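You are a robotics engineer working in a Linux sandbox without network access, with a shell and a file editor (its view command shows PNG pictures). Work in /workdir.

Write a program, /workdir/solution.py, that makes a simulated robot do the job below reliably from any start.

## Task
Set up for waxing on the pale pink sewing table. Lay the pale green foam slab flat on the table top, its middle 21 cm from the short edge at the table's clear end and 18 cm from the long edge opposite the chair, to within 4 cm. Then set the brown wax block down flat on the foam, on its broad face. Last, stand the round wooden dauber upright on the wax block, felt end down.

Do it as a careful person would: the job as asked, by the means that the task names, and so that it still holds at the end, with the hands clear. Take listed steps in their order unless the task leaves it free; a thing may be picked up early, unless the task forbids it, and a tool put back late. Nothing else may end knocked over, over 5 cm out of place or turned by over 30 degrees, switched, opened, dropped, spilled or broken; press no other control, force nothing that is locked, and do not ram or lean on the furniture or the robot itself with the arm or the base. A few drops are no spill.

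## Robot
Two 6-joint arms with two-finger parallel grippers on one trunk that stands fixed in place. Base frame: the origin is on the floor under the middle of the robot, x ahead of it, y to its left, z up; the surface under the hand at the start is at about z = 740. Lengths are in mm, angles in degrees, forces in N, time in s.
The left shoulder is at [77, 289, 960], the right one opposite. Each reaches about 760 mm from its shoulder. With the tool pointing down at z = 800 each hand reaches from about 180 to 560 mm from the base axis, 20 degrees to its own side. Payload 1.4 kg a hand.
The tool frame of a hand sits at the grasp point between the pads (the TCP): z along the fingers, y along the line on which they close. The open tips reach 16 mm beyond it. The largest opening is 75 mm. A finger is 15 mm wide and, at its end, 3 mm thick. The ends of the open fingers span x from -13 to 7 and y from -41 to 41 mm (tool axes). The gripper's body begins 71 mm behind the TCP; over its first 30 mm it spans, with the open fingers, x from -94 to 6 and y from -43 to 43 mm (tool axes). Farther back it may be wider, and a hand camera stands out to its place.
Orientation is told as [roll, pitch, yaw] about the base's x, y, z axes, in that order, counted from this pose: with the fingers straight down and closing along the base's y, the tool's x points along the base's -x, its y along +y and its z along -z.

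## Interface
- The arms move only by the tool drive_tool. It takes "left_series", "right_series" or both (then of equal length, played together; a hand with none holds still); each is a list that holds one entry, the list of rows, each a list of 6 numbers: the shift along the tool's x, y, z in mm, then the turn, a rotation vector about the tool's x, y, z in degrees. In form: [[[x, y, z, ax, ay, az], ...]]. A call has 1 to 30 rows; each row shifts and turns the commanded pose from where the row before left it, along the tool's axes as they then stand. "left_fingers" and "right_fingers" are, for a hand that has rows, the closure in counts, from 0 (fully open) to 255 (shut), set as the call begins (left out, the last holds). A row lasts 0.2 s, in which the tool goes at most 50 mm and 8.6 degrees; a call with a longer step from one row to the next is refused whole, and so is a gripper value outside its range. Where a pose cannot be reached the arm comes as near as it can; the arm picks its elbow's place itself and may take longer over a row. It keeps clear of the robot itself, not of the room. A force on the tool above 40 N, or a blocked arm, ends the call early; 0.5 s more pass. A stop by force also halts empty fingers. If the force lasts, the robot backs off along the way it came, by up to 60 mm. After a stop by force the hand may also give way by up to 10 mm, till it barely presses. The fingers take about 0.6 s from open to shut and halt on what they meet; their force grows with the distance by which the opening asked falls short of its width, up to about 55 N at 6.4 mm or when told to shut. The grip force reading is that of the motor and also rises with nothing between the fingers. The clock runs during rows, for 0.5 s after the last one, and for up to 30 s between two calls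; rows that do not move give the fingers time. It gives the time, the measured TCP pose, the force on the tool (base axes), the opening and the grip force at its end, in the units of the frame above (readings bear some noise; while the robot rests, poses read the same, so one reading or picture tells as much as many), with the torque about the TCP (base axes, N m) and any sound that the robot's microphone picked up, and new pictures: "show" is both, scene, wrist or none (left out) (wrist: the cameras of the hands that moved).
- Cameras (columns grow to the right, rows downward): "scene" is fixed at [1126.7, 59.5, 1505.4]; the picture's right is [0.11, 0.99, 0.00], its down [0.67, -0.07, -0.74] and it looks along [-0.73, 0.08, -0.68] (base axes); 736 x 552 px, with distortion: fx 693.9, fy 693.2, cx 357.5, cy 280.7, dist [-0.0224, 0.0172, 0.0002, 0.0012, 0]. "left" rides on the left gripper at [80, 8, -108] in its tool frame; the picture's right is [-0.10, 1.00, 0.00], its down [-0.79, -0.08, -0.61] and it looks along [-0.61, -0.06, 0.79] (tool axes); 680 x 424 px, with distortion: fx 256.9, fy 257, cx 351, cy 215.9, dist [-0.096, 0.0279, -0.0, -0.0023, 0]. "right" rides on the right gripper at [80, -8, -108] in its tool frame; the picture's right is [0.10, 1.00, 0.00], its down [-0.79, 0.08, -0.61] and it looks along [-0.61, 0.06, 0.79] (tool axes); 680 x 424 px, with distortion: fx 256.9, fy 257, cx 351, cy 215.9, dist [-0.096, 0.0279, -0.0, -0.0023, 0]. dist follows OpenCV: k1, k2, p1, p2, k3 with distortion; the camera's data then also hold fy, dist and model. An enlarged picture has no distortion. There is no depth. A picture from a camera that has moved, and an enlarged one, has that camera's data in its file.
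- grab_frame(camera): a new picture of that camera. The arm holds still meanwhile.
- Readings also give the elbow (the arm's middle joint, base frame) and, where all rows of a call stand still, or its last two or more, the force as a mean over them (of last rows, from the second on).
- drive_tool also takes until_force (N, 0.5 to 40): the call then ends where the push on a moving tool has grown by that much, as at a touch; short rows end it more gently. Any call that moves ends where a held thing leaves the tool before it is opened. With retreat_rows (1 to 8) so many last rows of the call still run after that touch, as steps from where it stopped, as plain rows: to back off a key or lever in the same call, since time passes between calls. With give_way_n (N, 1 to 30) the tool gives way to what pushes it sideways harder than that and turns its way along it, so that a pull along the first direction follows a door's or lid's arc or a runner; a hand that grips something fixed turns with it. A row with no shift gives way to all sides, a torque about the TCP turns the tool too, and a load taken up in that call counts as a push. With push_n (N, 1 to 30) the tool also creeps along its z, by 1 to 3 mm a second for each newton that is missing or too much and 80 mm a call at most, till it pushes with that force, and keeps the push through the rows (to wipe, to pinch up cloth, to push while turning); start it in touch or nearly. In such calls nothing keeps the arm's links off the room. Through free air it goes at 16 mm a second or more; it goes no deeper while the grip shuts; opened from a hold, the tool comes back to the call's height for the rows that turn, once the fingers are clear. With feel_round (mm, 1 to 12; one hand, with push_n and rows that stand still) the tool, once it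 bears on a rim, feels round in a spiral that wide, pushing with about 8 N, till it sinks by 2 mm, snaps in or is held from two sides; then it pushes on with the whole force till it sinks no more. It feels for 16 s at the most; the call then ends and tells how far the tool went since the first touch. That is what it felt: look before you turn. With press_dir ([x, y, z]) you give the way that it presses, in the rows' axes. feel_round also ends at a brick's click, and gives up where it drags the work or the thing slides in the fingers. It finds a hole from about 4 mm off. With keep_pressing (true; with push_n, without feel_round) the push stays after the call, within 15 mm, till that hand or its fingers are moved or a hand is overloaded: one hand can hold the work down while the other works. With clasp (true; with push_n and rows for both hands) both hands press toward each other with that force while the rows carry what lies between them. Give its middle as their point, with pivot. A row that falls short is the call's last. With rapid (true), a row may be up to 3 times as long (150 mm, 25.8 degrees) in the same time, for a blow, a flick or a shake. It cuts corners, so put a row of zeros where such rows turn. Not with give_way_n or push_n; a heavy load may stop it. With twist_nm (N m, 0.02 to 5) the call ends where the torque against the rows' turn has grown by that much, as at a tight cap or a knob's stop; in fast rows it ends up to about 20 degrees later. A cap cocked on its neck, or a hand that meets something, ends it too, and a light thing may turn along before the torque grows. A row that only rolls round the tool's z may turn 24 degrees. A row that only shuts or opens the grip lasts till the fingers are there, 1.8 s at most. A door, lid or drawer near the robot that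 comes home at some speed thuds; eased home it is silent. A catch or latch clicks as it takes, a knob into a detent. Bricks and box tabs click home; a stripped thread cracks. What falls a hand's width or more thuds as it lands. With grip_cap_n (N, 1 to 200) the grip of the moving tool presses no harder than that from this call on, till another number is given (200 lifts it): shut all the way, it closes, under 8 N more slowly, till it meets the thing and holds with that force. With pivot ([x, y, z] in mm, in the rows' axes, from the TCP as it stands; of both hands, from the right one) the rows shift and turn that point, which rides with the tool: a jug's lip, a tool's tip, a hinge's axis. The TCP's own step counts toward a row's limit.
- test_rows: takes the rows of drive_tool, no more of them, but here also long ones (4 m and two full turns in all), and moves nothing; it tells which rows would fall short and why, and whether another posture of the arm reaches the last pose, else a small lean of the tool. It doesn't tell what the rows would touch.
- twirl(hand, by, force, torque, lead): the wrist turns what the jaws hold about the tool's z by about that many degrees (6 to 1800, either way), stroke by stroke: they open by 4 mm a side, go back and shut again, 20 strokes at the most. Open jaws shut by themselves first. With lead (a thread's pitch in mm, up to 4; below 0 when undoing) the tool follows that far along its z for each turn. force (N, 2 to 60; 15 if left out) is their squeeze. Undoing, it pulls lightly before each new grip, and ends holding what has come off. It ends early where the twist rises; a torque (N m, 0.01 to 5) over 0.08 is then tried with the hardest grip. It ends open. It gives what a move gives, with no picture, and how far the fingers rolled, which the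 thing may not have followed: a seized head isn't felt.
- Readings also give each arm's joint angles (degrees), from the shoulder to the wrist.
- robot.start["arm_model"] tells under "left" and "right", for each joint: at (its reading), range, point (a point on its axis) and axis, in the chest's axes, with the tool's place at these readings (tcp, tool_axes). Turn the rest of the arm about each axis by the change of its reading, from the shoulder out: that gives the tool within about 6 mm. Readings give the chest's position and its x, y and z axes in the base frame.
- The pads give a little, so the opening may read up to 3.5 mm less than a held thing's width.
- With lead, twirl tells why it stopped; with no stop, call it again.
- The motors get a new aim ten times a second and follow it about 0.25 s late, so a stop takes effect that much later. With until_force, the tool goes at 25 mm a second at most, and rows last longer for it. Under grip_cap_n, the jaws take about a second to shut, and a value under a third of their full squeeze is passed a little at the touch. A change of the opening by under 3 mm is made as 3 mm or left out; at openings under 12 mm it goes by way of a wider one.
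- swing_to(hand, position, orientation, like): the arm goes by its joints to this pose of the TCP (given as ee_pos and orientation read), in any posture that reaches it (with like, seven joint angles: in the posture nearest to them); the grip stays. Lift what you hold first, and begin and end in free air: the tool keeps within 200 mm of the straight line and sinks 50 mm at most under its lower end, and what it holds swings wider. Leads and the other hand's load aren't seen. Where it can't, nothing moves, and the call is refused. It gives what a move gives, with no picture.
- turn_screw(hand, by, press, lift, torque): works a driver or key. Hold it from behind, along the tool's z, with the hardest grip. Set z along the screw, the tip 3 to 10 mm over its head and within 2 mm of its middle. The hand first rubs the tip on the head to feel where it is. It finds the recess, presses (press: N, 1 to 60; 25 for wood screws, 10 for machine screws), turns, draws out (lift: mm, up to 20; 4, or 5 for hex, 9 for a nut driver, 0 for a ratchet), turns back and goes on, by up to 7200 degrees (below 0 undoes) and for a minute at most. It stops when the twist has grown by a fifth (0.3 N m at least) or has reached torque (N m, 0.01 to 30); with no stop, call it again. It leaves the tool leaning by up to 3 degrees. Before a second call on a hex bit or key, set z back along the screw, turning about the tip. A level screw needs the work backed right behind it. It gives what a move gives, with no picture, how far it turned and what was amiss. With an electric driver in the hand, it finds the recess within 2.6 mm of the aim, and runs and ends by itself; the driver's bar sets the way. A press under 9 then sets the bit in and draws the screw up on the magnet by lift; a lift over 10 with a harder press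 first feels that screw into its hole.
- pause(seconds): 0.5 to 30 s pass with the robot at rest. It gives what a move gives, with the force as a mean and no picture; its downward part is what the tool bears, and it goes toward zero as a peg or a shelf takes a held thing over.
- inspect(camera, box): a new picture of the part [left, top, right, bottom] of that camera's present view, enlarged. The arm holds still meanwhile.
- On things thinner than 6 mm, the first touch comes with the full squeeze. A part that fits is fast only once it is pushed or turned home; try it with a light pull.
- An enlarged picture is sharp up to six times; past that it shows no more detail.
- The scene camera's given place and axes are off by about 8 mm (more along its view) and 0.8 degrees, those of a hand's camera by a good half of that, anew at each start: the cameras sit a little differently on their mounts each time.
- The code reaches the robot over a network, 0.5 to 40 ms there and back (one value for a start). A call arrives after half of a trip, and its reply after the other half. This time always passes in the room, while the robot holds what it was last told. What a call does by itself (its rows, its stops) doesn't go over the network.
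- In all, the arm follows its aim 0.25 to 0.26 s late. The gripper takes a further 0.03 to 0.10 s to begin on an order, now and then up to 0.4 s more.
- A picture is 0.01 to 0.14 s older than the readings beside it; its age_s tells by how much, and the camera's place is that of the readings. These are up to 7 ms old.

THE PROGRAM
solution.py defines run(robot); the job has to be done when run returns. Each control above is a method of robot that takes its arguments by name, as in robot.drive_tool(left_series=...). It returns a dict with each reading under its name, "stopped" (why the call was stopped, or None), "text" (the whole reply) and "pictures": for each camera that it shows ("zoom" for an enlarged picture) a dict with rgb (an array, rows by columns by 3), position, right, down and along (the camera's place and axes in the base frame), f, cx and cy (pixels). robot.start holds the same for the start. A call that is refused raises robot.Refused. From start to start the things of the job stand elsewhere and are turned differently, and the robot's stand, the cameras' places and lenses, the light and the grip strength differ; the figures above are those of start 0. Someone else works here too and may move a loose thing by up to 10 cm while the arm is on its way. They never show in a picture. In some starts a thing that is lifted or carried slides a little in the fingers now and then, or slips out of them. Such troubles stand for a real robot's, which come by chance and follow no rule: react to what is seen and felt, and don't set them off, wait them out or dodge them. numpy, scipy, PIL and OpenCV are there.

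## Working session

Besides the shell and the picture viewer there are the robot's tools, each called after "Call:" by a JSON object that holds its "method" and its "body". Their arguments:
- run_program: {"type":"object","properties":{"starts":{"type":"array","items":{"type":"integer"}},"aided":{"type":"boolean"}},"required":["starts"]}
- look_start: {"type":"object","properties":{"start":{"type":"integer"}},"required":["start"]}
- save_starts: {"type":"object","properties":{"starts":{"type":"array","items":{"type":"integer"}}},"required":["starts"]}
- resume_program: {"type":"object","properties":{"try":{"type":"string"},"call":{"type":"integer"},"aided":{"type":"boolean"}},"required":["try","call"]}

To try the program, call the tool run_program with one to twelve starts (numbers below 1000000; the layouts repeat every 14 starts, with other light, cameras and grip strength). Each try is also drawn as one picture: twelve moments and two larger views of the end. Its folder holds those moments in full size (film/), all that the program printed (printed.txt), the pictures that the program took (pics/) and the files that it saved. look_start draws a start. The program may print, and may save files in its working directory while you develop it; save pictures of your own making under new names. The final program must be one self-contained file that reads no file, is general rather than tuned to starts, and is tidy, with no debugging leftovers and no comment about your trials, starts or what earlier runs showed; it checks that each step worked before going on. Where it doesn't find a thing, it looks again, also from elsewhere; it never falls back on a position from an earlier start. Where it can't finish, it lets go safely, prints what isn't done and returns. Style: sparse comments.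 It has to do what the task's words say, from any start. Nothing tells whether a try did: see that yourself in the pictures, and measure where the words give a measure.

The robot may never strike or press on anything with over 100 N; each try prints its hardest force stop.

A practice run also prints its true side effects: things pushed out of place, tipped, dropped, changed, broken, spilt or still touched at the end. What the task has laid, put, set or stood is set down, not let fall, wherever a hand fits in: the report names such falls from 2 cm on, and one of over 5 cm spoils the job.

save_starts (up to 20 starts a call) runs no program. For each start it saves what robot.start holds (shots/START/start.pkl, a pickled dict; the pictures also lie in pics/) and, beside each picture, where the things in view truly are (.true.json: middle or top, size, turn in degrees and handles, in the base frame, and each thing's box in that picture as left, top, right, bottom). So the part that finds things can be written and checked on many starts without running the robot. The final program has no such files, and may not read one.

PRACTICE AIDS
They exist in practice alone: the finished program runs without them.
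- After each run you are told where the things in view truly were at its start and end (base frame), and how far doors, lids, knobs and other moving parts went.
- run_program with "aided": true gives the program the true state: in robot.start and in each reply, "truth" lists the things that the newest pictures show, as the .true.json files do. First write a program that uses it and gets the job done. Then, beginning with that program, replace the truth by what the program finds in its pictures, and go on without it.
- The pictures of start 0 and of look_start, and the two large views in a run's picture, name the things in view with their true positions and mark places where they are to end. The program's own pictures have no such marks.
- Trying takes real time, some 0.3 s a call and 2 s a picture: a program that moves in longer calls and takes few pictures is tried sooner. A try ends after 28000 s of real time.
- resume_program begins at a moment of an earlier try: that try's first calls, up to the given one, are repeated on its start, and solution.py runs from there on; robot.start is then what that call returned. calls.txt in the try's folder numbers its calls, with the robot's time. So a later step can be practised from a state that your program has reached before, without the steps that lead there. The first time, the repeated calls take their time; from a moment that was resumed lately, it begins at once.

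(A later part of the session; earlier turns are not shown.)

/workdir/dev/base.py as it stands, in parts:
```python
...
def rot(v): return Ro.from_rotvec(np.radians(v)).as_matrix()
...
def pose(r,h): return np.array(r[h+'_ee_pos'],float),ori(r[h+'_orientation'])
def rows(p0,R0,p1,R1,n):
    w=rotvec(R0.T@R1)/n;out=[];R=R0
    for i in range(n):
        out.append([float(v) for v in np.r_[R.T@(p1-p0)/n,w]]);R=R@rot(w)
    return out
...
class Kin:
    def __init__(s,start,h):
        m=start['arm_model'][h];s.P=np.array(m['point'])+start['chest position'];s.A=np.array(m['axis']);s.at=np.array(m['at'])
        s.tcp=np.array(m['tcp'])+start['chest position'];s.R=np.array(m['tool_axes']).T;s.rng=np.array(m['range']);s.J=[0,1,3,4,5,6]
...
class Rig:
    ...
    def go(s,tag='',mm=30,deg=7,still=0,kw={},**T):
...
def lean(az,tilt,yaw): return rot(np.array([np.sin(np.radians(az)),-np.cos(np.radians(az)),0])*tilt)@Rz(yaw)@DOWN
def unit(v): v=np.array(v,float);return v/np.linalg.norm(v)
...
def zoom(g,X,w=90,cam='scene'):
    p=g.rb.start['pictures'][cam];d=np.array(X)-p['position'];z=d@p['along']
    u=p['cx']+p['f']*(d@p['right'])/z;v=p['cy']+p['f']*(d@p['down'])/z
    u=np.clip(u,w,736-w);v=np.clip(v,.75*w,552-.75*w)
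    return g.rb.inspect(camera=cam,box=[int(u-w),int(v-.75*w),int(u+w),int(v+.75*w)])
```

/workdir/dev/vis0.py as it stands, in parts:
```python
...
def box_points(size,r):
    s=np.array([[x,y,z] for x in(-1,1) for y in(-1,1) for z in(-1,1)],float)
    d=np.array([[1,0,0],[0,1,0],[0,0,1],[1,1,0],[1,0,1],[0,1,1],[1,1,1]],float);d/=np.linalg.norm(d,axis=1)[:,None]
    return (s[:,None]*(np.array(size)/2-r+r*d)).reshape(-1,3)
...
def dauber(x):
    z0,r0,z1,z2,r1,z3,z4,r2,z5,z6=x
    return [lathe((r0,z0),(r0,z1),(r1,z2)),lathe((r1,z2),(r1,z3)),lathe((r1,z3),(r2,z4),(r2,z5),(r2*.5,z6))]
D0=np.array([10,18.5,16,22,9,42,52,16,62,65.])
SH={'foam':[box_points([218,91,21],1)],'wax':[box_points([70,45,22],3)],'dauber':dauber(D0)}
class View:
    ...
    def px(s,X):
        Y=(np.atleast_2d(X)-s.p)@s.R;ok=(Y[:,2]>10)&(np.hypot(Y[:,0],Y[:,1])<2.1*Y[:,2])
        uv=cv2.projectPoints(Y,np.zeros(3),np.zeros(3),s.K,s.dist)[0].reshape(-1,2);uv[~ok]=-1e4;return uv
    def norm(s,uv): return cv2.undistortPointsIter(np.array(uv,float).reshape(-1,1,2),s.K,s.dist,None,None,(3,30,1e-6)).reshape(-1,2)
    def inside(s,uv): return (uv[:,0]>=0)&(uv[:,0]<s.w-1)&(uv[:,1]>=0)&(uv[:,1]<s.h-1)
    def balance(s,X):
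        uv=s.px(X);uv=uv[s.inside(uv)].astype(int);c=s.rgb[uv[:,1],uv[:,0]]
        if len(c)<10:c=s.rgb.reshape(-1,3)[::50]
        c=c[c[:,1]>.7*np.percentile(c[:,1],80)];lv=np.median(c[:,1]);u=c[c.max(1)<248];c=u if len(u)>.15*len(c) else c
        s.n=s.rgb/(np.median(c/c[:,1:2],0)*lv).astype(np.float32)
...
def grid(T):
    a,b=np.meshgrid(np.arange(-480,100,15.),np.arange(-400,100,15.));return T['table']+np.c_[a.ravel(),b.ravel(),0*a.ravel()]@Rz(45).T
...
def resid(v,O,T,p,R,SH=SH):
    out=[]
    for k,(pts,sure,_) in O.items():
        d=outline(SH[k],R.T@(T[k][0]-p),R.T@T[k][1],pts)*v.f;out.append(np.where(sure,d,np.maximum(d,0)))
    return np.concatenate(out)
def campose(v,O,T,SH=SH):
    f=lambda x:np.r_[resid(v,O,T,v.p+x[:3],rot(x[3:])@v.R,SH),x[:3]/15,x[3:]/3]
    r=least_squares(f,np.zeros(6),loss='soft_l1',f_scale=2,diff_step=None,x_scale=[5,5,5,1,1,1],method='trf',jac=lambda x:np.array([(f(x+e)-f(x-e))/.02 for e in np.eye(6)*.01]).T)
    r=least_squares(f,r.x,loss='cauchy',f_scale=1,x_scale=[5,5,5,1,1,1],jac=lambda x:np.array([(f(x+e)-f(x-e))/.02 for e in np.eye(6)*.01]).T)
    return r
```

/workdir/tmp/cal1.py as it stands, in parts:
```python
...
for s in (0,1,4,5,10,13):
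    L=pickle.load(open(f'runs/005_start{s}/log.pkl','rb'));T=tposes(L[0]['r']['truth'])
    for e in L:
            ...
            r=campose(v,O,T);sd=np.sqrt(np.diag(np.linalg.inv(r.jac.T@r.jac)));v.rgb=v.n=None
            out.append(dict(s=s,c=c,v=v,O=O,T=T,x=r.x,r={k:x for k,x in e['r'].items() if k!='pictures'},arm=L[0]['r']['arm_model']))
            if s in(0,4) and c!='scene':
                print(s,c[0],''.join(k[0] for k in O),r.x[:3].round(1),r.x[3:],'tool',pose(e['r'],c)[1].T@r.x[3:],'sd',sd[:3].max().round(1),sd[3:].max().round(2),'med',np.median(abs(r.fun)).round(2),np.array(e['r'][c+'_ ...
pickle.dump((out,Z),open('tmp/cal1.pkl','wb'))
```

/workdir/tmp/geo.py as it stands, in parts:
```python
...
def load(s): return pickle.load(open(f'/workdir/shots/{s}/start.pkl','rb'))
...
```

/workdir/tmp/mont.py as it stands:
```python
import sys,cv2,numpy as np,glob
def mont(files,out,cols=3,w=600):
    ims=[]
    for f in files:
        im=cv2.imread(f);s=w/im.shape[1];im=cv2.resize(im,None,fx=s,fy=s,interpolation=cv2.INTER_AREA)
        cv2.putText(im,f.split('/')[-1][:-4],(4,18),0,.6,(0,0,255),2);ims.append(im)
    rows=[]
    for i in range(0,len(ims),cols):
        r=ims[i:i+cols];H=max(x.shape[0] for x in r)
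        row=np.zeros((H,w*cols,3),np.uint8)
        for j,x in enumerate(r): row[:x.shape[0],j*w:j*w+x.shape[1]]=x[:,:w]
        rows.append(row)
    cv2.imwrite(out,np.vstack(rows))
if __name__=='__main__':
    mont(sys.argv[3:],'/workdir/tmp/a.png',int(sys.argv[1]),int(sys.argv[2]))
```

```bash
cd /workdir; cat > tmp/cal2.py <<'E'
import sys;sys.path.insert(0,'/workdir/dev')
from vis0 import *
np.set_printoptions(precision=2)
out,Z=pickle.load(open('tmp/cal1.pkl','rb'))
obs=[(o['v'],o['O'],o['T'],o['x']) for o in out if len(o['O'])==3][::2]
for v,O,T in Z:
    O={k:x for k,x in O.items() if k!='foam'}
    if O: obs.append((v,O,T,campose(v,O,T).x))
def shapes(y): return {'foam':[box_points(y[10:13],max(.2,y[13]))+[0,0,(y[12]-21)/2]],'wax':[box_points(y[14:17],y[17])+[0,0,(y[16]-22)/2]],'dauber':dauber(y[:10])}
y0=np.r_[D0,218,91,21,1,70,45,22,3];y=y0.copy();X=[o[3].copy() for o in obs];ny=len(y)
for it in range(8):
    H=np.eye(ny)/9;g=(y-y0)/9;keep=[];S0=shapes(y);SS=[shapes(y+e) for e in np.eye(ny)*.05];med=[]
    for (v,O,T,_),x in zip(obs,X):
        zoom=v.f>1000;sg=np.array([10,10,10,1,1,1.]) if v.f>400 else np.array([20,20,20,4,4,4.])
        f=lambda x,S:resid(v,O,T,v.p+x[:3],rot(x[3:])@v.R,S)
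        r=f(x,S0);w=1/np.sqrt(1+(r/(1.5 if zoom else .6))**2)*(.6 if zoom else 1);med.append((zoom,np.median(abs(r))))
        A=np.array([(f(x+e,S0)-r)/.01 for e in np.eye(6)*.01]).T*w[:,None];B=np.array([(f(x,S)-r)/.05 for S in SS]).T*w[:,None];r=r*w
        Hi=np.linalg.inv(A.T@A+np.diag(sg**-2));gx=A.T@r+x/sg**2;C=A.T@B
        H+=B.T@B-C.T@Hi@C;g+=B.T@r-C.T@Hi@gx;keep.append((Hi,gx,C))
    dy=-np.linalg.solve(H,g);y+=dy
    for x,(Hi,gx,C) in zip(X,keep): x-=Hi@(gx+C@dy)
    med=np.array(med)
print(y,med[med[:,0]==0,1].mean(),med[med[:,0]==1,1].mean())
pickle.dump(shapes(y),open('tmp/shapes.pkl','wb'))
E
time python3 tmp/cal2.py
cat > tmp/cal3.py <<'E'
import sys;sys.path.insert(0,'/workdir/dev')
from vis0 import *
np.set_printoptions(precision=2)
out,Z=pickle.load(open('tmp/cal1.pkl','rb'));SHP=pickle.load(open('tmp/shapes.pkl','rb'))
D=[]
for o in out:
    r=campose(o['v'],o['O'],o['T'],SHP);J=r.jac[:-6];o['x']=r.x;o['H']=J.T@J
    if o['c']=='scene': print(o['s'],r.x.round(1),end=';')
pickle.dump(out,open('tmp/cal3.pkl','wb'))
E
python3 tmp/cal3.py
```

```text
[ 10.74  17.65  16.37  22.93   8.49  38.28  49.46  15.59  58.9   62.27 220.    92.48  20.94   3.85  68.4   43.86  20.88   3.19] 0.19474887012006653 0.26818792035802536
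0 [-2.2  2.5 -8.  -0.5  0.1  0.1];0 [-2.2  2.9 -8.  -0.5  0.1  0.1];0 [-1.9  3.1 -8.8 -0.5  0.1  0. ];0 [-2.1  2.4 -7.7 -0.5  0.1  0.1];0 [-2.4  2.3 -8.3 -0.5  0.1  0. ];0 [-2.3  3.3 -8.1 -0.5  0.1  0.1];0 [-2.3  2.8 -7.7 -0.5  0.1  0.1];1 [12.7  3.2  5.7 -0.2 -0.8 -0.7];1 [12.9  3.2  5.2 -0.2 -0.8 -0.7];1 [14.   3.5  5.3 -0.2 -0.7 -0.7];1 [12.2  3.9  6.  -0.2 -0.8 -0.7];1 [13.   2.6  4.9 -0.2 -0.8 -0.8];1 [12.8  2.5  5.  -0.2 -0.8 -0.8];1 [12.7  2.6  5.1 -0.2 -0.8 -0.8];4 [-26.2  -0.6 -10.6   0.3  -0.3   0.6];4 [-26.4  -1.  -10.6   0.3  -0.3   0.6];4 [-25.9  -1.7  -9.8   0.3  -0.3   0.6];4 [-26.5  -0.4 -10.6   0.3  -0.3   0.6];4 [-26.   -1.8 -10.3   0.3  -0.3   0.6];4 [-26.1  -1.5  -9.5   0.3  -0.3   0.6];4 [-25.5  -2.4  -9.9   0.4  -0.3   0.6];5 [-3.7 -1.7 -1.7 -1.5 -0.5  0.8];5 [-3.8 -1.3 -1.6 -1.6 -0.5  0.8];5 [-3.3 -1.6 -2.2 -1.6 -0.5  0.8];5 [-4.3 -2.1 -1.1 -1.5 -0.6  0.8];5 [-3.6 -2.1 -1.5 -1.5 -0.5  0.8];5 [-3.4 -1.  -1.8 -1.6 -0.5  0.8];5 [-3.2 -0.8 -2.2 -1.6 -0.5  0.8];10 [13.7 -6.7 15.5 -0.5 -0.6 -0.4];10 [12.5 -7.2 19.6 -0.4 -0.6 -0.4];10 [12.9 -7.4 19.3 -0.4 -0.6 -0.4];10 [14.3 -7.8 19.2 -0.4 -0.5 -0.4];10 [12.4 -6.9 19.2 -0.4 -0.6 -0.4];10 [12.2 -6.6 18.8 -0.4 -0.6 -0.4];10 [13.  -7.2 19.2 -0.4 -0.6 -0.4];13 [ 0.5  4.3 -9.6  0.4  0.9 -0.1];13 [  0.5   4.1 -10.    0.4   0.9  -0. ];13 [ -0.1   4.7 -10.    0.4   0.9  -0. ];13 [ 0.4  4.7 -9.7  0.4  0.9 -0. ];13 [ 0.2  4.6 -9.5  0.4  0.8 -0. ];13 [ -0.3   5.6 -10.1   0.3   0.8  -0. ];13 [  0.3   4.8 -10.    0.4   0.9  -0. ];
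real	0m5.609s
user	0m5.706s
sys	0m0.047s
```

```bash
cd /workdir; python3 - <<'E'
import re
s=open('dev/vis0.py').read()
s=s.replace("""    z0,r0,z1,z2,r1,z3,z4,r2,z5,z6=x
""","""    z0,r0,z1,z2,r1,z3,z4,r2,z5,z6,z7=x
""").replace("(r2*.5,z6))]","(r2*.6,z6),(1,z7))]").replace("52,16,62,65.])","52,16,61,64,65.])")
s=s.replace("pts)*v.f;out","pts)*v.f+SH.get('bias',{}).get(k,0);out")
open('dev/vis0.py','w').write(s)
s=open('tmp/cal2.py').read()
s=re.sub(r"def shapes.*\n","def shapes(y): return {'foam':[box_points(y[11:14],max(.2,y[14]))+[0,0,(y[13]-21)/2]],'wax':[box_points(y[15:18],y[18])+[0,0,(y[17]-22)/2]],'dauber':dauber(y[:11]),'bias':{'foam':y[19],'wax':y[20],'dauber':y[21]}}\n",s)
s=s.replace("70,45,22,3]","70,45,22,3,0,0,0]").replace("[::2]","")
open('tmp/cal2.py','w').write(s)
E
python3 tmp/cal2.py; python3 tmp/cal3.py >/dev/null
cat > tmp/cal4.py <<'E'
import sys;sys.path.insert(0,'/workdir/dev')
from vis0 import *
np.set_printoptions(precision=2)
out=[o for o in pickle.load(open('tmp/cal3.pkl','rb')) if o['c']!='scene']
def chain(k,q):
    R=np.eye(3);t=np.zeros(3);P=[];A=[]
    for i in k.J:
        a=k.A[i]/np.linalg.norm(k.A[i]);P.append(R@k.P[i]+t);A.append(R@a)
        r=rot(a*(q[i]-k.at[i]));t=t+R@(k.P[i]-r@k.P[i]);R=R@r
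    return np.array(P),np.array(A),R@k.tcp+t,R@k.R
G=sorted({(o['s'],o['c']) for o in out})
for o in out:
    k=Kin({'arm_model':o['arm'],'chest position':np.array([0,0,960.])},o['c']);P,A,p,R=chain(k,o['r'][o['c']+'_joint angles'])
    c=o['v'].p;o['Jq']=np.vstack([np.cross(A,c-P).T*np.pi/180,A.T]);o['Jm']=np.block([[R,np.zeros((3,3))],[np.zeros((3,3)),R]])
    o['Jt']=np.vstack([np.cross(A,p-P).T*np.pi/180,A.T]);o['p']=p
    M=[(1,(P[1]+P[2])/2,1.5),(2,(P[2]+P[3])/2,1.0),(3,P[4],.4),(4,P[5],.4),(5,p+R@[-44,0,-100],.7)]
    o['tau']=np.array([sum(A[j]@np.cross((x-P[j])/1000,[0,0,-9.81*m]) for i,x,m in M if i>=j) for j in range(6)])
def solve(useq,usesag,ps,sq=2.,persag=0):
    n=len(G)*18+12;H=np.zeros((n,n));g=np.zeros(n);sg=np.r_[np.tile(np.r_[[sq if useq else 1e-3]*6,[4]*3,[.5 if useq else 3]*3,[persag+1e-4]*6],len(G)),[1 if usesag else 1e-4]*12];H+=np.diag(sg**-2);rows=[]
    for o in out:
        i=G.index((o['s'],o['c']))*18;A=np.zeros((6,n));A[:,i:i+6]=o['Jq'];A[:,i+6:i+12]=o['Jm'];A[:,i+12:i+18]=o['Jq']*o['tau'];A[:,-12:-6]=o['Jq']*o['tau'];A[:,-6:]=o['Jq']*np.tanh(o['tau']*3)
        C=np.linalg.inv(o['H']+np.diag(np.array([15,15,15,3,3,3.])**-2))*4+o['Jq']@o['Jq'].T*ps**2+np.diag([.3]*3+[.003]*3);W=np.linalg.inv(C);H+=A.T@W@A;g+=A.T@W@o['x'];rows.append((A,W))
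    x=np.linalg.solve(H,g);E=np.array([o['x']-A@x for o,(A,W) in zip(out,rows)]);chi=np.array([e@W@e for e,(A,W) in zip(E,rows)])
    nll=chi.sum()+(x**2/sg**2).sum()-sum(np.linalg.slogdet(W)[1] for A,W in rows)+np.linalg.slogdet(H)[1]+2*np.log(sg).sum()
    good=np.array([len(o['O'])==3 for o in out]);print(useq,usesag,ps,sq,persag,'rms',np.sqrt((E[good]**2).mean(0)),'chi',chi.mean().round(1),'nll',nll.round(),'sag',x[-12:])
    return x,E
solve(0,0,.3);solve(1,0,.3);solve(1,1,.3);solve(1,1,.15);solve(1,1,.15,1.);solve(1,1,.15,2.,.05);x,E=solve(1,1,.07)
for i,gk in enumerate(G):
    t=np.array([o['Jt']@(x[i*18:i*18+6]+o['tau']*x[-12:-6]+np.tanh(o['tau']*3)*x[-6:]) for o in out if (o['s'],o['c'])==gk])
    print(gk,x[i*18:i*18+6],x[i*18+6:i*18+12],'tcp err',t.mean(0)[:3].round(1),t.std(0)[:3].round(1))
print(np.array([o['tau'] for o in out]).mean(0),np.array([o['tau'] for o in out]).std(0))
E
python3 tmp/cal4.py
```

```text
[ 11.53  17.9   17.72  24.34   8.74  39.15  50.2   15.83  60.12  62.85  65.   222.32  94.23  23.75   3.51  69.28  44.6   21.92   3.78   1.22   0.35   0.28] 0.1704729641643595 0.22114582737586366
0 0 0.3 2.0 0 rms [2.32 3.93 3.51 0.86 1.14 0.41] chi 15.6 nll 2662.0 sag [0. 0. 0. 0. 0. 0. 0. 0. 0. 0. 0. 0.]
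1 0 0.3 2.0 0 rms [1.68 2.1  2.32 0.26 0.25 0.26] chi 3.9 nll 1273.0 sag [ 0.  0.  0.  0. -0.  0.  0. -0.  0.  0. -0.  0.]
1 1 0.3 2.0 0 rms [1.67 2.12 2.26 0.25 0.23 0.26] chi 3.9 nll 1285.0 sag [ 0.    0.02 -0.09  0.17 -0.16  0.    0.   -0.44  0.84  0.45 -0.47  0.01]
1 1 0.15 2.0 0 rms [1.82 2.14 2.27 0.26 0.26 0.27] chi 6.6 nll 1154.0 sag [ 0.    0.03 -0.12  0.03 -0.13  0.    0.   -0.53  0.93  0.69 -0.39  0.01]
1 1 0.15 1.0 0 rms [1.85 2.24 2.25 0.28 0.28 0.27] chi 6.8 nll 1264.0 sag [ 0.    0.03 -0.07  0.07 -0.16  0.01  0.   -0.68  0.9   0.55 -0.48  0.02]
1 1 0.15 2.0 0.05 rms [1.73 2.16 2.08 0.28 0.27 0.27] chi 6.1 nll 1117.0 sag [ 0.    0.02 -0.06  0.05 -0.11  0.    0.   -0.45  0.68  0.62 -0.32  0.01]
1 1 0.07 2.0 0 rms [1.98 2.27 2.29 0.28 0.3  0.28] chi 11.9 nll 1483.0 sag [ 0.    0.04 -0.14  0.03 -0.1   0.01  0.   -0.61  1.03  0.76 -0.3   0.02]
(0, 'left') [-0.27  1.81 -1.35  1.55  0.86 -3.47] [-0.58  4.21  7.43  0.36  0.18  0.05] tcp err [ 0.5  8.1 -7.7] [1.5 0.9 2.5]
(0, 'right') [-0.02  0.44 -0.8   0.83  0.79 -1.56] [-1.79 -5.91  6.88 -0.2   0.94  0.11] tcp err [-1.4 -4.6  0.1] [1.3 0.3 1.8]
(1, 'left') [-0.6  -0.43  1.16 -1.94 -1.09  2.73] [ 0.19 -2.73  2.49  0.05 -0.21 -0.08] tcp err [-1.   0.1 -1.2] [1.2 1.1 0.9]
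(1, 'right') [-1.55  1.42 -1.49  2.05 -2.3   1.59] [-3.52 -4.13  4.32 -0.4   0.47  0.22] tcp err [-4.3 -6.3 -4.9] [1.6 2.2 2.9]
(4, 'left') [ 0.8   0.4  -0.6   0.27  2.35 -3.55] [ 1.74  4.12 -5.18 -0.37  0.55  0.08] tcp err [-0.4  3.9 -0.3] [1.3 1.1 1.3]
(4, 'right') [-0.24  0.52 -0.95  1.05  0.39  1.26] [-0.5  -0.61 -1.63  0.45 -0.36  0.1 ] tcp err [-2.2 -4.1  0.3] [0.9 1.1 1. ]
(5, 'left') [ 0.77  0.79 -1.06  0.67  2.25 -2.42] [-2.88 -1.72  9.84 -0.01 -0.32  0.21] tcp err [-0.9  2.9 -0.9] [1.9 0.8 2.2]
(5, 'right') [ 0.46 -4.51  4.53 -4.63  0.69  4.99] [-1.07  0.    5.37 -0.14 -0.4   0.32] tcp err [-6.3  1.1 10.1] [2.3 2.4 3.3]
(10, 'left') [ 0.48  0.75 -0.44 -0.03  1.51 -4.89] [-0.71  5.12 -3.67  0.28  0.23  0.13] tcp err [ 1.   4.2 -2.2] [1.8 1.2 1.5]
(10, 'right') [ 1.02 -2.07  2.51 -4.35  0.32  3.92] [ 3.49 -3.79 -2.57  0.25 -0.78  0.32] tcp err [-0.7  8.9  3.8] [2.7 1.9 3.2]
(13, 'left') [-0.42  0.    0.76 -0.83  0.14  4.18] [ 3.16  0.1   2.54  0.07  0.17 -0.26] tcp err [-1.9  3.1 -3.6] [1.3 1.8 0.7]
(13, 'right') [ 0.58 -1.55  1.82 -2.75  0.52  1.22] [ 6.7  -4.38 -3.84  0.28 -0.16  0.22] tcp err [-1.7  2.8  3.6] [1.6 1.3 2. ]
[ 0.    8.83  5.58  0.75 -0.    0.  ] [0.   2.27 0.27 0.29 0.01 0.  ]
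```

```bash
cd /workdir; cat > dev/e4.py <<'E'
def run(robot):
    g=Rig(robot);log=[]
    def keep(r):log.append(r)
    g.go(left=([330,120,900],lean(0,0,0)),right=([330,-150,900],lean(0,0,0)))
    keep(robot.inspect(camera='left',box=[240,130,460,267]))
    g.go(left=([330,20,900],lean(0,0,0)),right=([330,-120,860],lean(90,40,80)),still=2)
    keep(robot.grab_frame(camera='right'))
    g.go(right=([330,-170,900],lean(90,55,85)),left=([330,20,980],lean(0,0,0)),still=2)
    keep(robot.grab_frame(camera='right'))
    g.go(right=([300,-330,960],lean(0,0,0)),left=([380,100,900],lean(0,0,0)),still=2)
    keep(zoom(g,[400,100,970],130))
    g.go(left=([380,100,900],lean(0,0,-90)),still=2)
    keep(zoom(g,[400,100,970],130))
    g.go(left=([380,100,900],lean(0,0,-90),255),still=4)
    keep(zoom(g,[400,100,970],130))
    pickle.dump(log,open('log.pkl','wb'))
E
cat dev/base.py dev/e4.py > solution.py
cat > tmp/tab.py <<'E'
import sys;sys.path.insert(0,'/workdir/dev')
from vis0 import *
out=pickle.load(open('tmp/cal3.pkl','rb'));acc=0;cnt=0
xs,ys=np.meshgrid(np.arange(1100,50,-1.5),np.arange(750,-450,-1.5),indexing='ij')
for s in (0,1,4,5,10,13):
    L=pickle.load(open(f'runs/005_start{s}/log.pkl','rb'));o=[o for o in out if o['s']==s and o['c']=='scene'][0]
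    T=o['T'];v=View(L[0]['r']['pictures']['scene']);v.balance(grid(T));v.p=v.p+o['x'][:3];v.R=rot(o['x'][3:])@v.R
    uv=v.px(np.c_[xs.ravel()+T['table'][0]-523,ys.ravel()+T['table'][1]-226,np.full(xs.size,740.)]);ok=v.inside(uv).reshape(xs.shape);uv=uv.reshape(*xs.shape,2).astype(np.float32)
    im=cv2.remap(v.n,uv[...,0],uv[...,1],cv2.INTER_LINEAR);acc=acc+im*ok[...,None];cnt=cnt+ok
im=acc/np.maximum(cnt,1)[...,None];g=cv2.GaussianBlur(im[...,2].astype(np.float32),(0,0),1)
def edge(a,b):
    a,b=np.array(a,float),np.array(b,float);t=unit(b-a);n=np.array([t[1],-t[0]]);P=[]
    for f in np.linspace(0,1,14):
        d=np.arange(-25,25,.5);S=a+(b-a)*f+d[:,None]*n;pr=map_coordinates(g,[(1100-S[:,0])/1.5,(750-S[:,1])/1.5],order=1);P.append(S[np.argmax(abs(np.gradient(pr)))])
    P=np.array(P);l=cv2.fitLine(P.astype(np.float32),cv2.DIST_HUBER,0,.01,.01).ravel();n=np.array([l[1],-l[0]])
    print('dir %.2f'%np.degrees(np.arctan2(l[1],l[0])),l[2:],'res',(P-l[2:])@n,'goal dist %.1f'%((np.array([419,44])-l[2:])@n));return n,n@l[2:]
A=edge((200,100),(680,580));B=edge((190,-30),(560,-310));C=edge((660,-290),(860,-40))
print(np.linalg.solve([A[0],B[0]],[A[1],B[1]]),np.linalg.solve([C[0],B[0]],[C[1],B[1]]))
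cv2.imwrite('tmp/b.png',np.clip(im[...,::-1]*200,0,255).astype(np.uint8))
E
python3 tmp/tab.py
```

```text
dir 44.95 [450.7 329.3] res [ 0.1  0.5 -0.  -0.  -0.1 -0.1 -0.2  0.3  0.2 -0.3 -0.4  0.1  0.1  0. ] goal dist 179.4
dir -38.72 [ 364.5 -183.9] res [ 0.   0.   0.  -0.5  0.   0.   0.  -0.4  0.1 -0.4  0.1  0.1  0.1 -0.4] goal dist -211.9
dir 50.18 [ 793.2 -153.7] res [0.5 0.  0.  0.  0.  0.  0.  0.  0.  0.  0.  0.  0.  0. ] goal dist -414.0
[127.2   6.3] [ 606.3 -377.8]
```

Call:
{"method": "run_program", "body": {"starts": [6], "aided": true}}

```text
start 6: the program ran to its end; ended at 16 s after 12 calls; force stops 0; side effects: none; picture: runs/006_start6/film.png
truly, at the start (base frame, mm): foam block middle [673.0, 28.0, 751.0]; second sewing table top top [523.0, 297.0, 740.0], turned -135.0 degrees; leather wax block middle [479.0, -114.0, 751.0], turned 134.0 degrees; felt dauber middle [637.0, -156.0, 773.0], turned 75.0 degrees
truly, at the end (base frame, mm): foam block middle [673.0, 28.0, 751.0]; second sewing table top top [523.0, 297.0, 740.0], turned -135.0 degrees; leather wax block middle [479.0, -114.0, 751.0], turned 134.0 degrees; felt dauber middle [637.0, -156.0, 773.0], turned 75.0 degrees
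 l t1.2 p [329.8 117.7 902.1] dp [-0.2 -2.3  2.1] dR [ 0.  -0.4  0.1] F [1.1, -1.0, 2.0] gap 75.0 0.0 
 r t1.2 p [ 331.2 -150.7  902.7] dp [ 1.2 -0.7  2.7] dR [ 0.4 -0.2  0. ] F [3.1, 1.4, 1.8] gap 75.0 0.2 
 l t4.8 p [330.1  21.7 902.9] dp [0.1 1.7 2.9] dR [-0.3 -0.6 -0.2] F [-4.3, 3.2, -1.5] gap 75.0 0.1 
 r t4.8 p [ 330.4 -120.1  860.4] dp [ 0.4 -0.1  0.4] dR [-0.3 -0.3 -0.1] F [-1.6, -0.4, 0.2] gap 75.0 0.1 
 r t6.3 p [ 326.8 -170.5  893.7] dp [-3.2 -0.5 -6.3] dR [-0.6  0.9 -0.2] F [-1.0, 0.4, -2.8] gap 75.0 0.1 
 l t6.3 p [328.   19.7 982. ] dp [-2.  -0.3  2. ] dR [-0.5 -0.7 -0.2] F [-3.8, 3.6, -1.9] gap 75.0 0.1 
 r t10.2 p [ 296.6 -328.5  958.5] dp [-3.4  1.5 -1.5] dR [ 0.2 -0.3  0.5] F [-2.4, -0.6, -3.4] gap 75.0 0.1 
 l t10.2 p [379.7  97.8 904.6] dp [-0.3 -2.2  4.6] dR [-0.1 -0.6  0.2] F [0.9, -0.9, 1.7] gap 75.0 0.0 
 l t13.8 p [379.2 100.9 897.6] dp [-0.8  0.9 -2.4] dR [0.5 0.5 0.8] F [2.8, -2.6, -0.2] gap 75.0 0.0 
 l t15.7 p [379.1 101.  897.6] dp [-0.9  1.  -2.4] dR [0.6 0.5 0.8] F [2.6, -1.2, -1.5] gap 0.0 41.2
```

```bash
cd /workdir; R=$(ls -d runs/*_start6 | tail -1); python3 tmp/mont.py 3 620 $(ls $R/pics/*.png | grep -v 000_)
```

```text
(no output)
```

View /workdir/tmp/a.png

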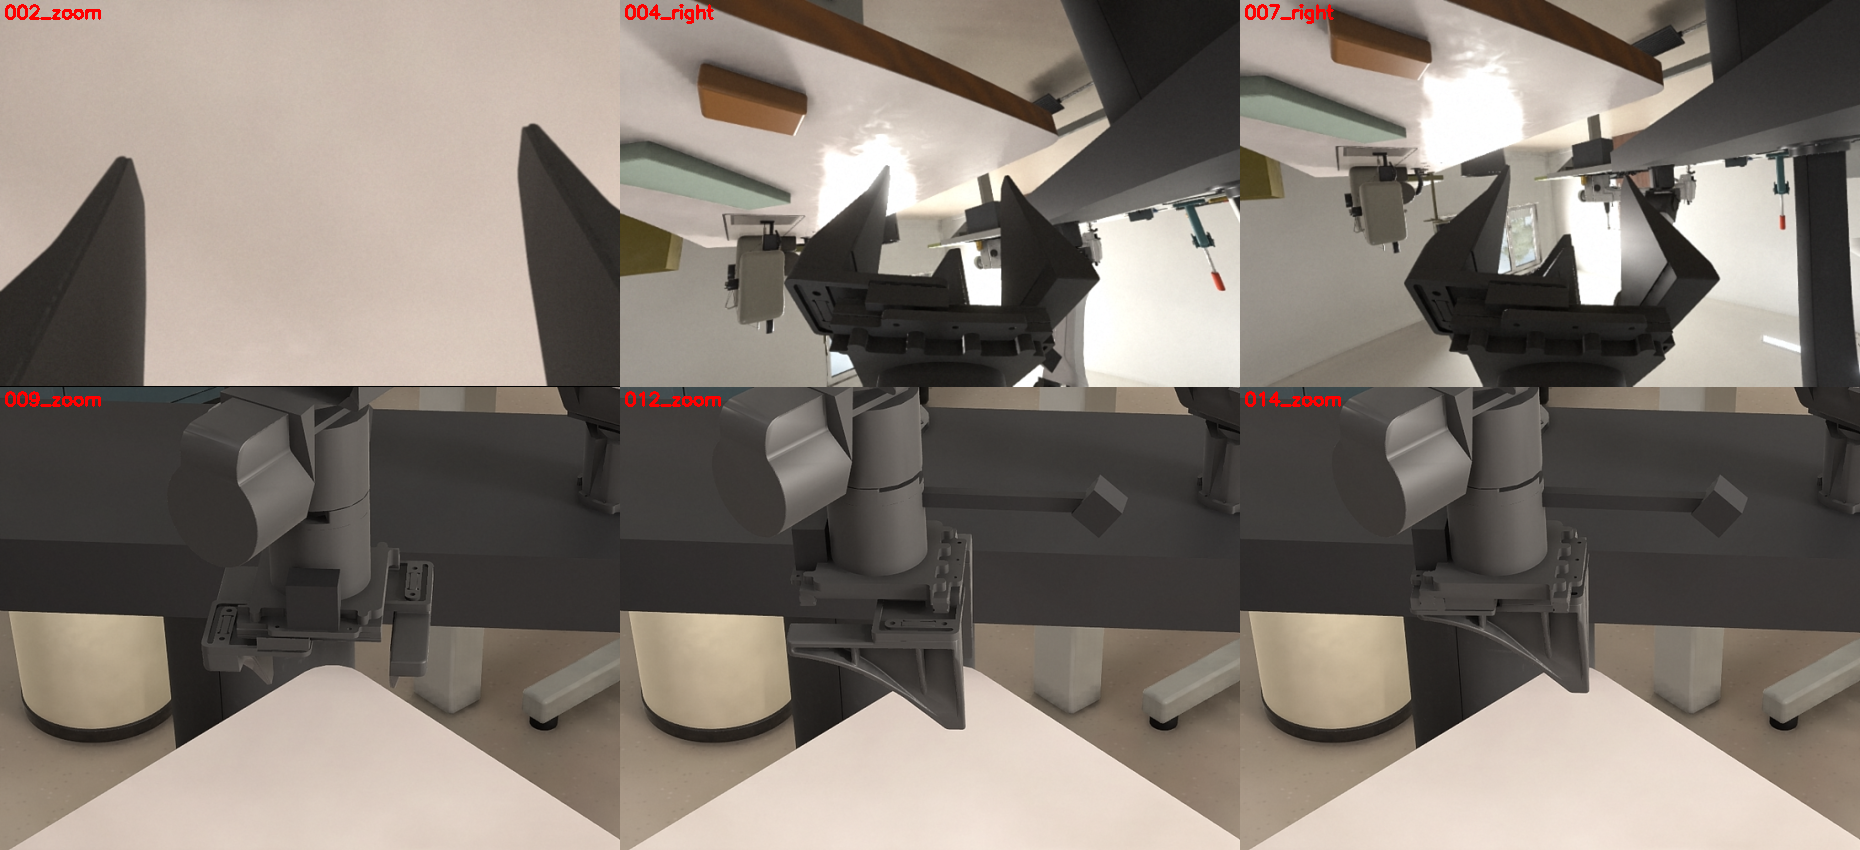

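```bash
cd /workdir; cat > tmp/tips.py <<'E'
import sys;sys.path.insert(0,'/workdir/dev')
from vis0 import *
L=pickle.load(open('runs/006_start6/log.pkl','rb'));r=L[-1];v=View(r['pictures']['zoom']);p,R=pose(r,'left')
for uv in [(1588,692),(1572,692),(1545,672),(1500,640),(1460,624),(1422,616),(1411,605),(1589,590),(1722,506),(1746,497),(1692,514)]:
    u=(np.array(uv)-[1240,387])*v.w/620;d=R.T@v.R@np.r_[v.norm([u])[0],1];o=R.T@(v.p-p);print((o-d*o[1]/d[1])[[0,2]],end=' ')
print()
def tips(v,p,R,gap):
    out=[]
    for sg in(-1,1):
        u,w=v.px(p+R@[5,sg*(gap/2+1),16])[0].round().astype(int)
        g=cv2.resize(v.rgb[w-24:w+24,u-24:u+24,0],None,fx=4,fy=4,interpolation=cv2.INTER_CUBIC)
        lo=np.percentile(g[-30:],10);hi=np.median(g[:60])
        m=(g<(lo+hi)/2).astype(np.uint8);n,lab,st,_=cv2.connectedComponentsWithStats(m)
        if n<2: return
        i=1+np.argmax([(lab[-1]==j).sum() for j in range(1,n)]);y,x=np.nonzero(lab==i);top=y<y.min()+6
        if hi<2*lo or y.min()<8 or np.ptp(x[y<y.min()+16])>36: return
        out.append([u-24+(x[top].mean()+.5)/4-.5,w-24+(y.min())/4-.5])
    d=np.c_[v.norm(out),[1,1]]@v.R.T@R;o=R.T@(v.p-p)
    return o+d*((16-o[2])/d[:,2])[:,None]
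for s in (0,1,4,5,10,13):
    L=pickle.load(open(f'runs/005_start{s}/log.pkl','rb'))
    for h in('left','right'):
        A=[tips(View(e['r']['pictures'][h]),*pose(e['r'],h),75) for e in L if h in e['r'].get('pictures',{})];n=len(A);A=np.array([a[:,:2].ravel() for a in A if a is not None])
        print(s,h,len(A),n,np.median(A,0),A.std(0).round(2))
B={'left':[],'right':[]}
import glob
for f in glob.glob('shots/*/start.pkl'):
    r=pickle.load(open(f,'rb'))
    for h in B:
        a=tips(View(r['pictures'][h]),*pose(r,h),75)
        if a is not None:B[h].append(a[:,:2].ravel())
for h in B: b=np.array(B[h]);print(h,len(b),b.mean(0),b.std(0),(b[:,3]-b[:,1]).mean(),(b[:,3]-b[:,1]).std())
E
python3 tmp/tips.py
```

```text
Traceback (most recent call last):
  File "/workdir/tmp/tips.py", line 3, in <module>
    L=pickle.load(open('runs/006_start6/log.pkl','rb'));r=L[-1];v=View(r['pictures']['zoom']);p,R=pose(r,'left')
                                                                                                  ~~~~^^^^^^^^^^
  File "/workdir/dev/base.py", line 10, in pose
    def pose(r,h): return np.array(r[h+'_ee_pos'],float),ori(r[h+'_orientation'])
                                   ~^^^^^^^^^^^^^
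KeyError: 'left_ee_pos'
```

Call:
{"method": "save_starts", "body": {"starts": [20,21,22,23,24,25,26,27,28,29,30,31,32,33,34,35,36,37,38,39]}}

```text
shots/20: start.pkl, pics/000_scene.true.json, pics/000_right.true.json, pics/000_left.true.json
shots/21: start.pkl, pics/000_scene.true.json, pics/000_right.true.json, pics/000_left.true.json
shots/22: start.pkl, pics/000_scene.true.json, pics/000_right.true.json, pics/000_left.true.json
shots/23: start.pkl, pics/000_scene.true.json, pics/000_right.true.json, pics/000_left.true.json
shots/24: start.pkl, pics/000_scene.true.json, pics/000_right.true.json, pics/000_left.true.json
shots/25: start.pkl, pics/000_scene.true.json, pics/000_right.true.json, pics/000_left.true.json
shots/26: start.pkl, pics/000_scene.true.json, pics/000_right.true.json, pics/000_left.true.json
shots/27: start.pkl, pics/000_scene.true.json, pics/000_right.true.json, pics/000_left.true.json
shots/28: start.pkl, pics/000_scene.true.json, pics/000_right.true.json, pics/000_left.true.json
shots/29: start.pkl, pics/000_scene.true.json, pics/000_right.true.json, pics/000_left.true.json
shots/30: start.pkl, pics/000_scene.true.json, pics/000_right.true.json, pics/000_left.true.json
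shots/31: start.pkl, pics/000_scene.true.json, pics/000_right.true.json, pics/000_left.true.json
shots/32: start.pkl, pics/000_scene.true.json, pics/000_right.true.json, pics/000_left.true.json
shots/33: start.pkl, pics/000_scene.true.json, pics/000_right.true.json, pics/000_left.true.json
shots/34: start.pkl, pics/000_scene.true.json, pics/000_right.true.json, pics/000_left.true.json
shots/35: start.pkl, pics/000_scene.true.json, pics/000_right.true.json, pics/000_left.true.json
shots/36: start.pkl, pics/000_scene.true.json, pics/000_right.true.json, pics/000_left.true.json
shots/37: start.pkl, pics/000_scene.true.json, pics/000_right.true.json, pics/000_left.true.json
shots/38: start.pkl, pics/000_scene.true.json, pics/000_right.true.json, pics/000_left.true.json
shots/39: start.pkl, pics/000_scene.true.json, pics/000_right.true.json, pics/000_left.true.json
```

```bash
cd /workdir; python3 - <<'E'
import pickle
L=pickle.load(open('runs/006_start6/log.pkl','rb'));print(L[-1].keys(),L[2].keys(),L[-1]['pictures']['zoom']['rgb'].shape,L[0]['pictures']['zoom']['rgb'].shape, L[2]['text'])
E
sed -i "s/p,R=pose(r,'left')$/p,R=np.array([379.1,101,897.6]),lean(0,0,-90)/" tmp/tips.py; python3 tmp/tips.py
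```

```text
dict_keys(['stopped', 'text', '2.81 times; it has an f, cx and cy of its own', 'truth', 'pictures']) dict_keys(['stopped', 'text', 'taken', 'truth', 'pictures']) (550, 736, 3) (423, 680, 3) taken
[18.6 -7.9] [ 8.6 -7.6] [ -8.  -22.2] [-35. -45.] [-59.  -55.9] [-81.9 -61. ] [-88.  -68.6] [ 20.4 -81.8] [  97.9 -139.4] [ 111.4 -145.4] [  80.8 -133.9] 
0 left 8 12 [  1.5 -46.2   1.5  37.2] [0.2 0.4 0.2 0.3]
0 right 8 12 [  3.5 -35.1   4.5  46.4] [0.2 0.5 0.2 0.6]
1 left 2 12 [  3.8 -40.    3.5  42.5] [0.4 0.2 0.3 0.1]
1 right 5 12 [  3.5 -37.3   3.3  44.4] [4.3 5.4 0.2 0.3]
4 left 6 12 [  5.6 -41.    6.3  33.4] [0.3 0.2 1.  6.6]
4 right 7 12 [  8.2 -37.2   7.8  39.7] [1.  5.  0.2 0.1]
5 left 6 12 [  1.9 -42.4   3.4  42.7] [0.1 0.6 0.1 0.6]
5 right 7 12 [  6.1 -37.3   6.3  41.5] [1.8 1.2 0.2 0.2]
10 left 6 12 [  7.6 -41.9   7.2  33.8] [0.2 0.2 1.6 6.4]
10 right 6 12 [  6.6 -36.1   7.   43.2] [0.4 0.3 0.2 0.4]
13 left 9 12 [ -1.6 -42.2  -1.8  39.5] [1.2 3.5 3.5 0.7]
13 right 4 12 [  1.1 -35.4   0.7  41.8] [5.4 6.8 0.2 0.3]
left 37 [  4.8 -40.    4.7  39.9] [4.  3.6 3.9 3.7] 79.9610223939775 3.666981320282997
right 12 [  7.6 -38.7   6.5  39.1] [3.5 3.  2.7 2.8] 77.88170291405133 3.2896649998452525
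```

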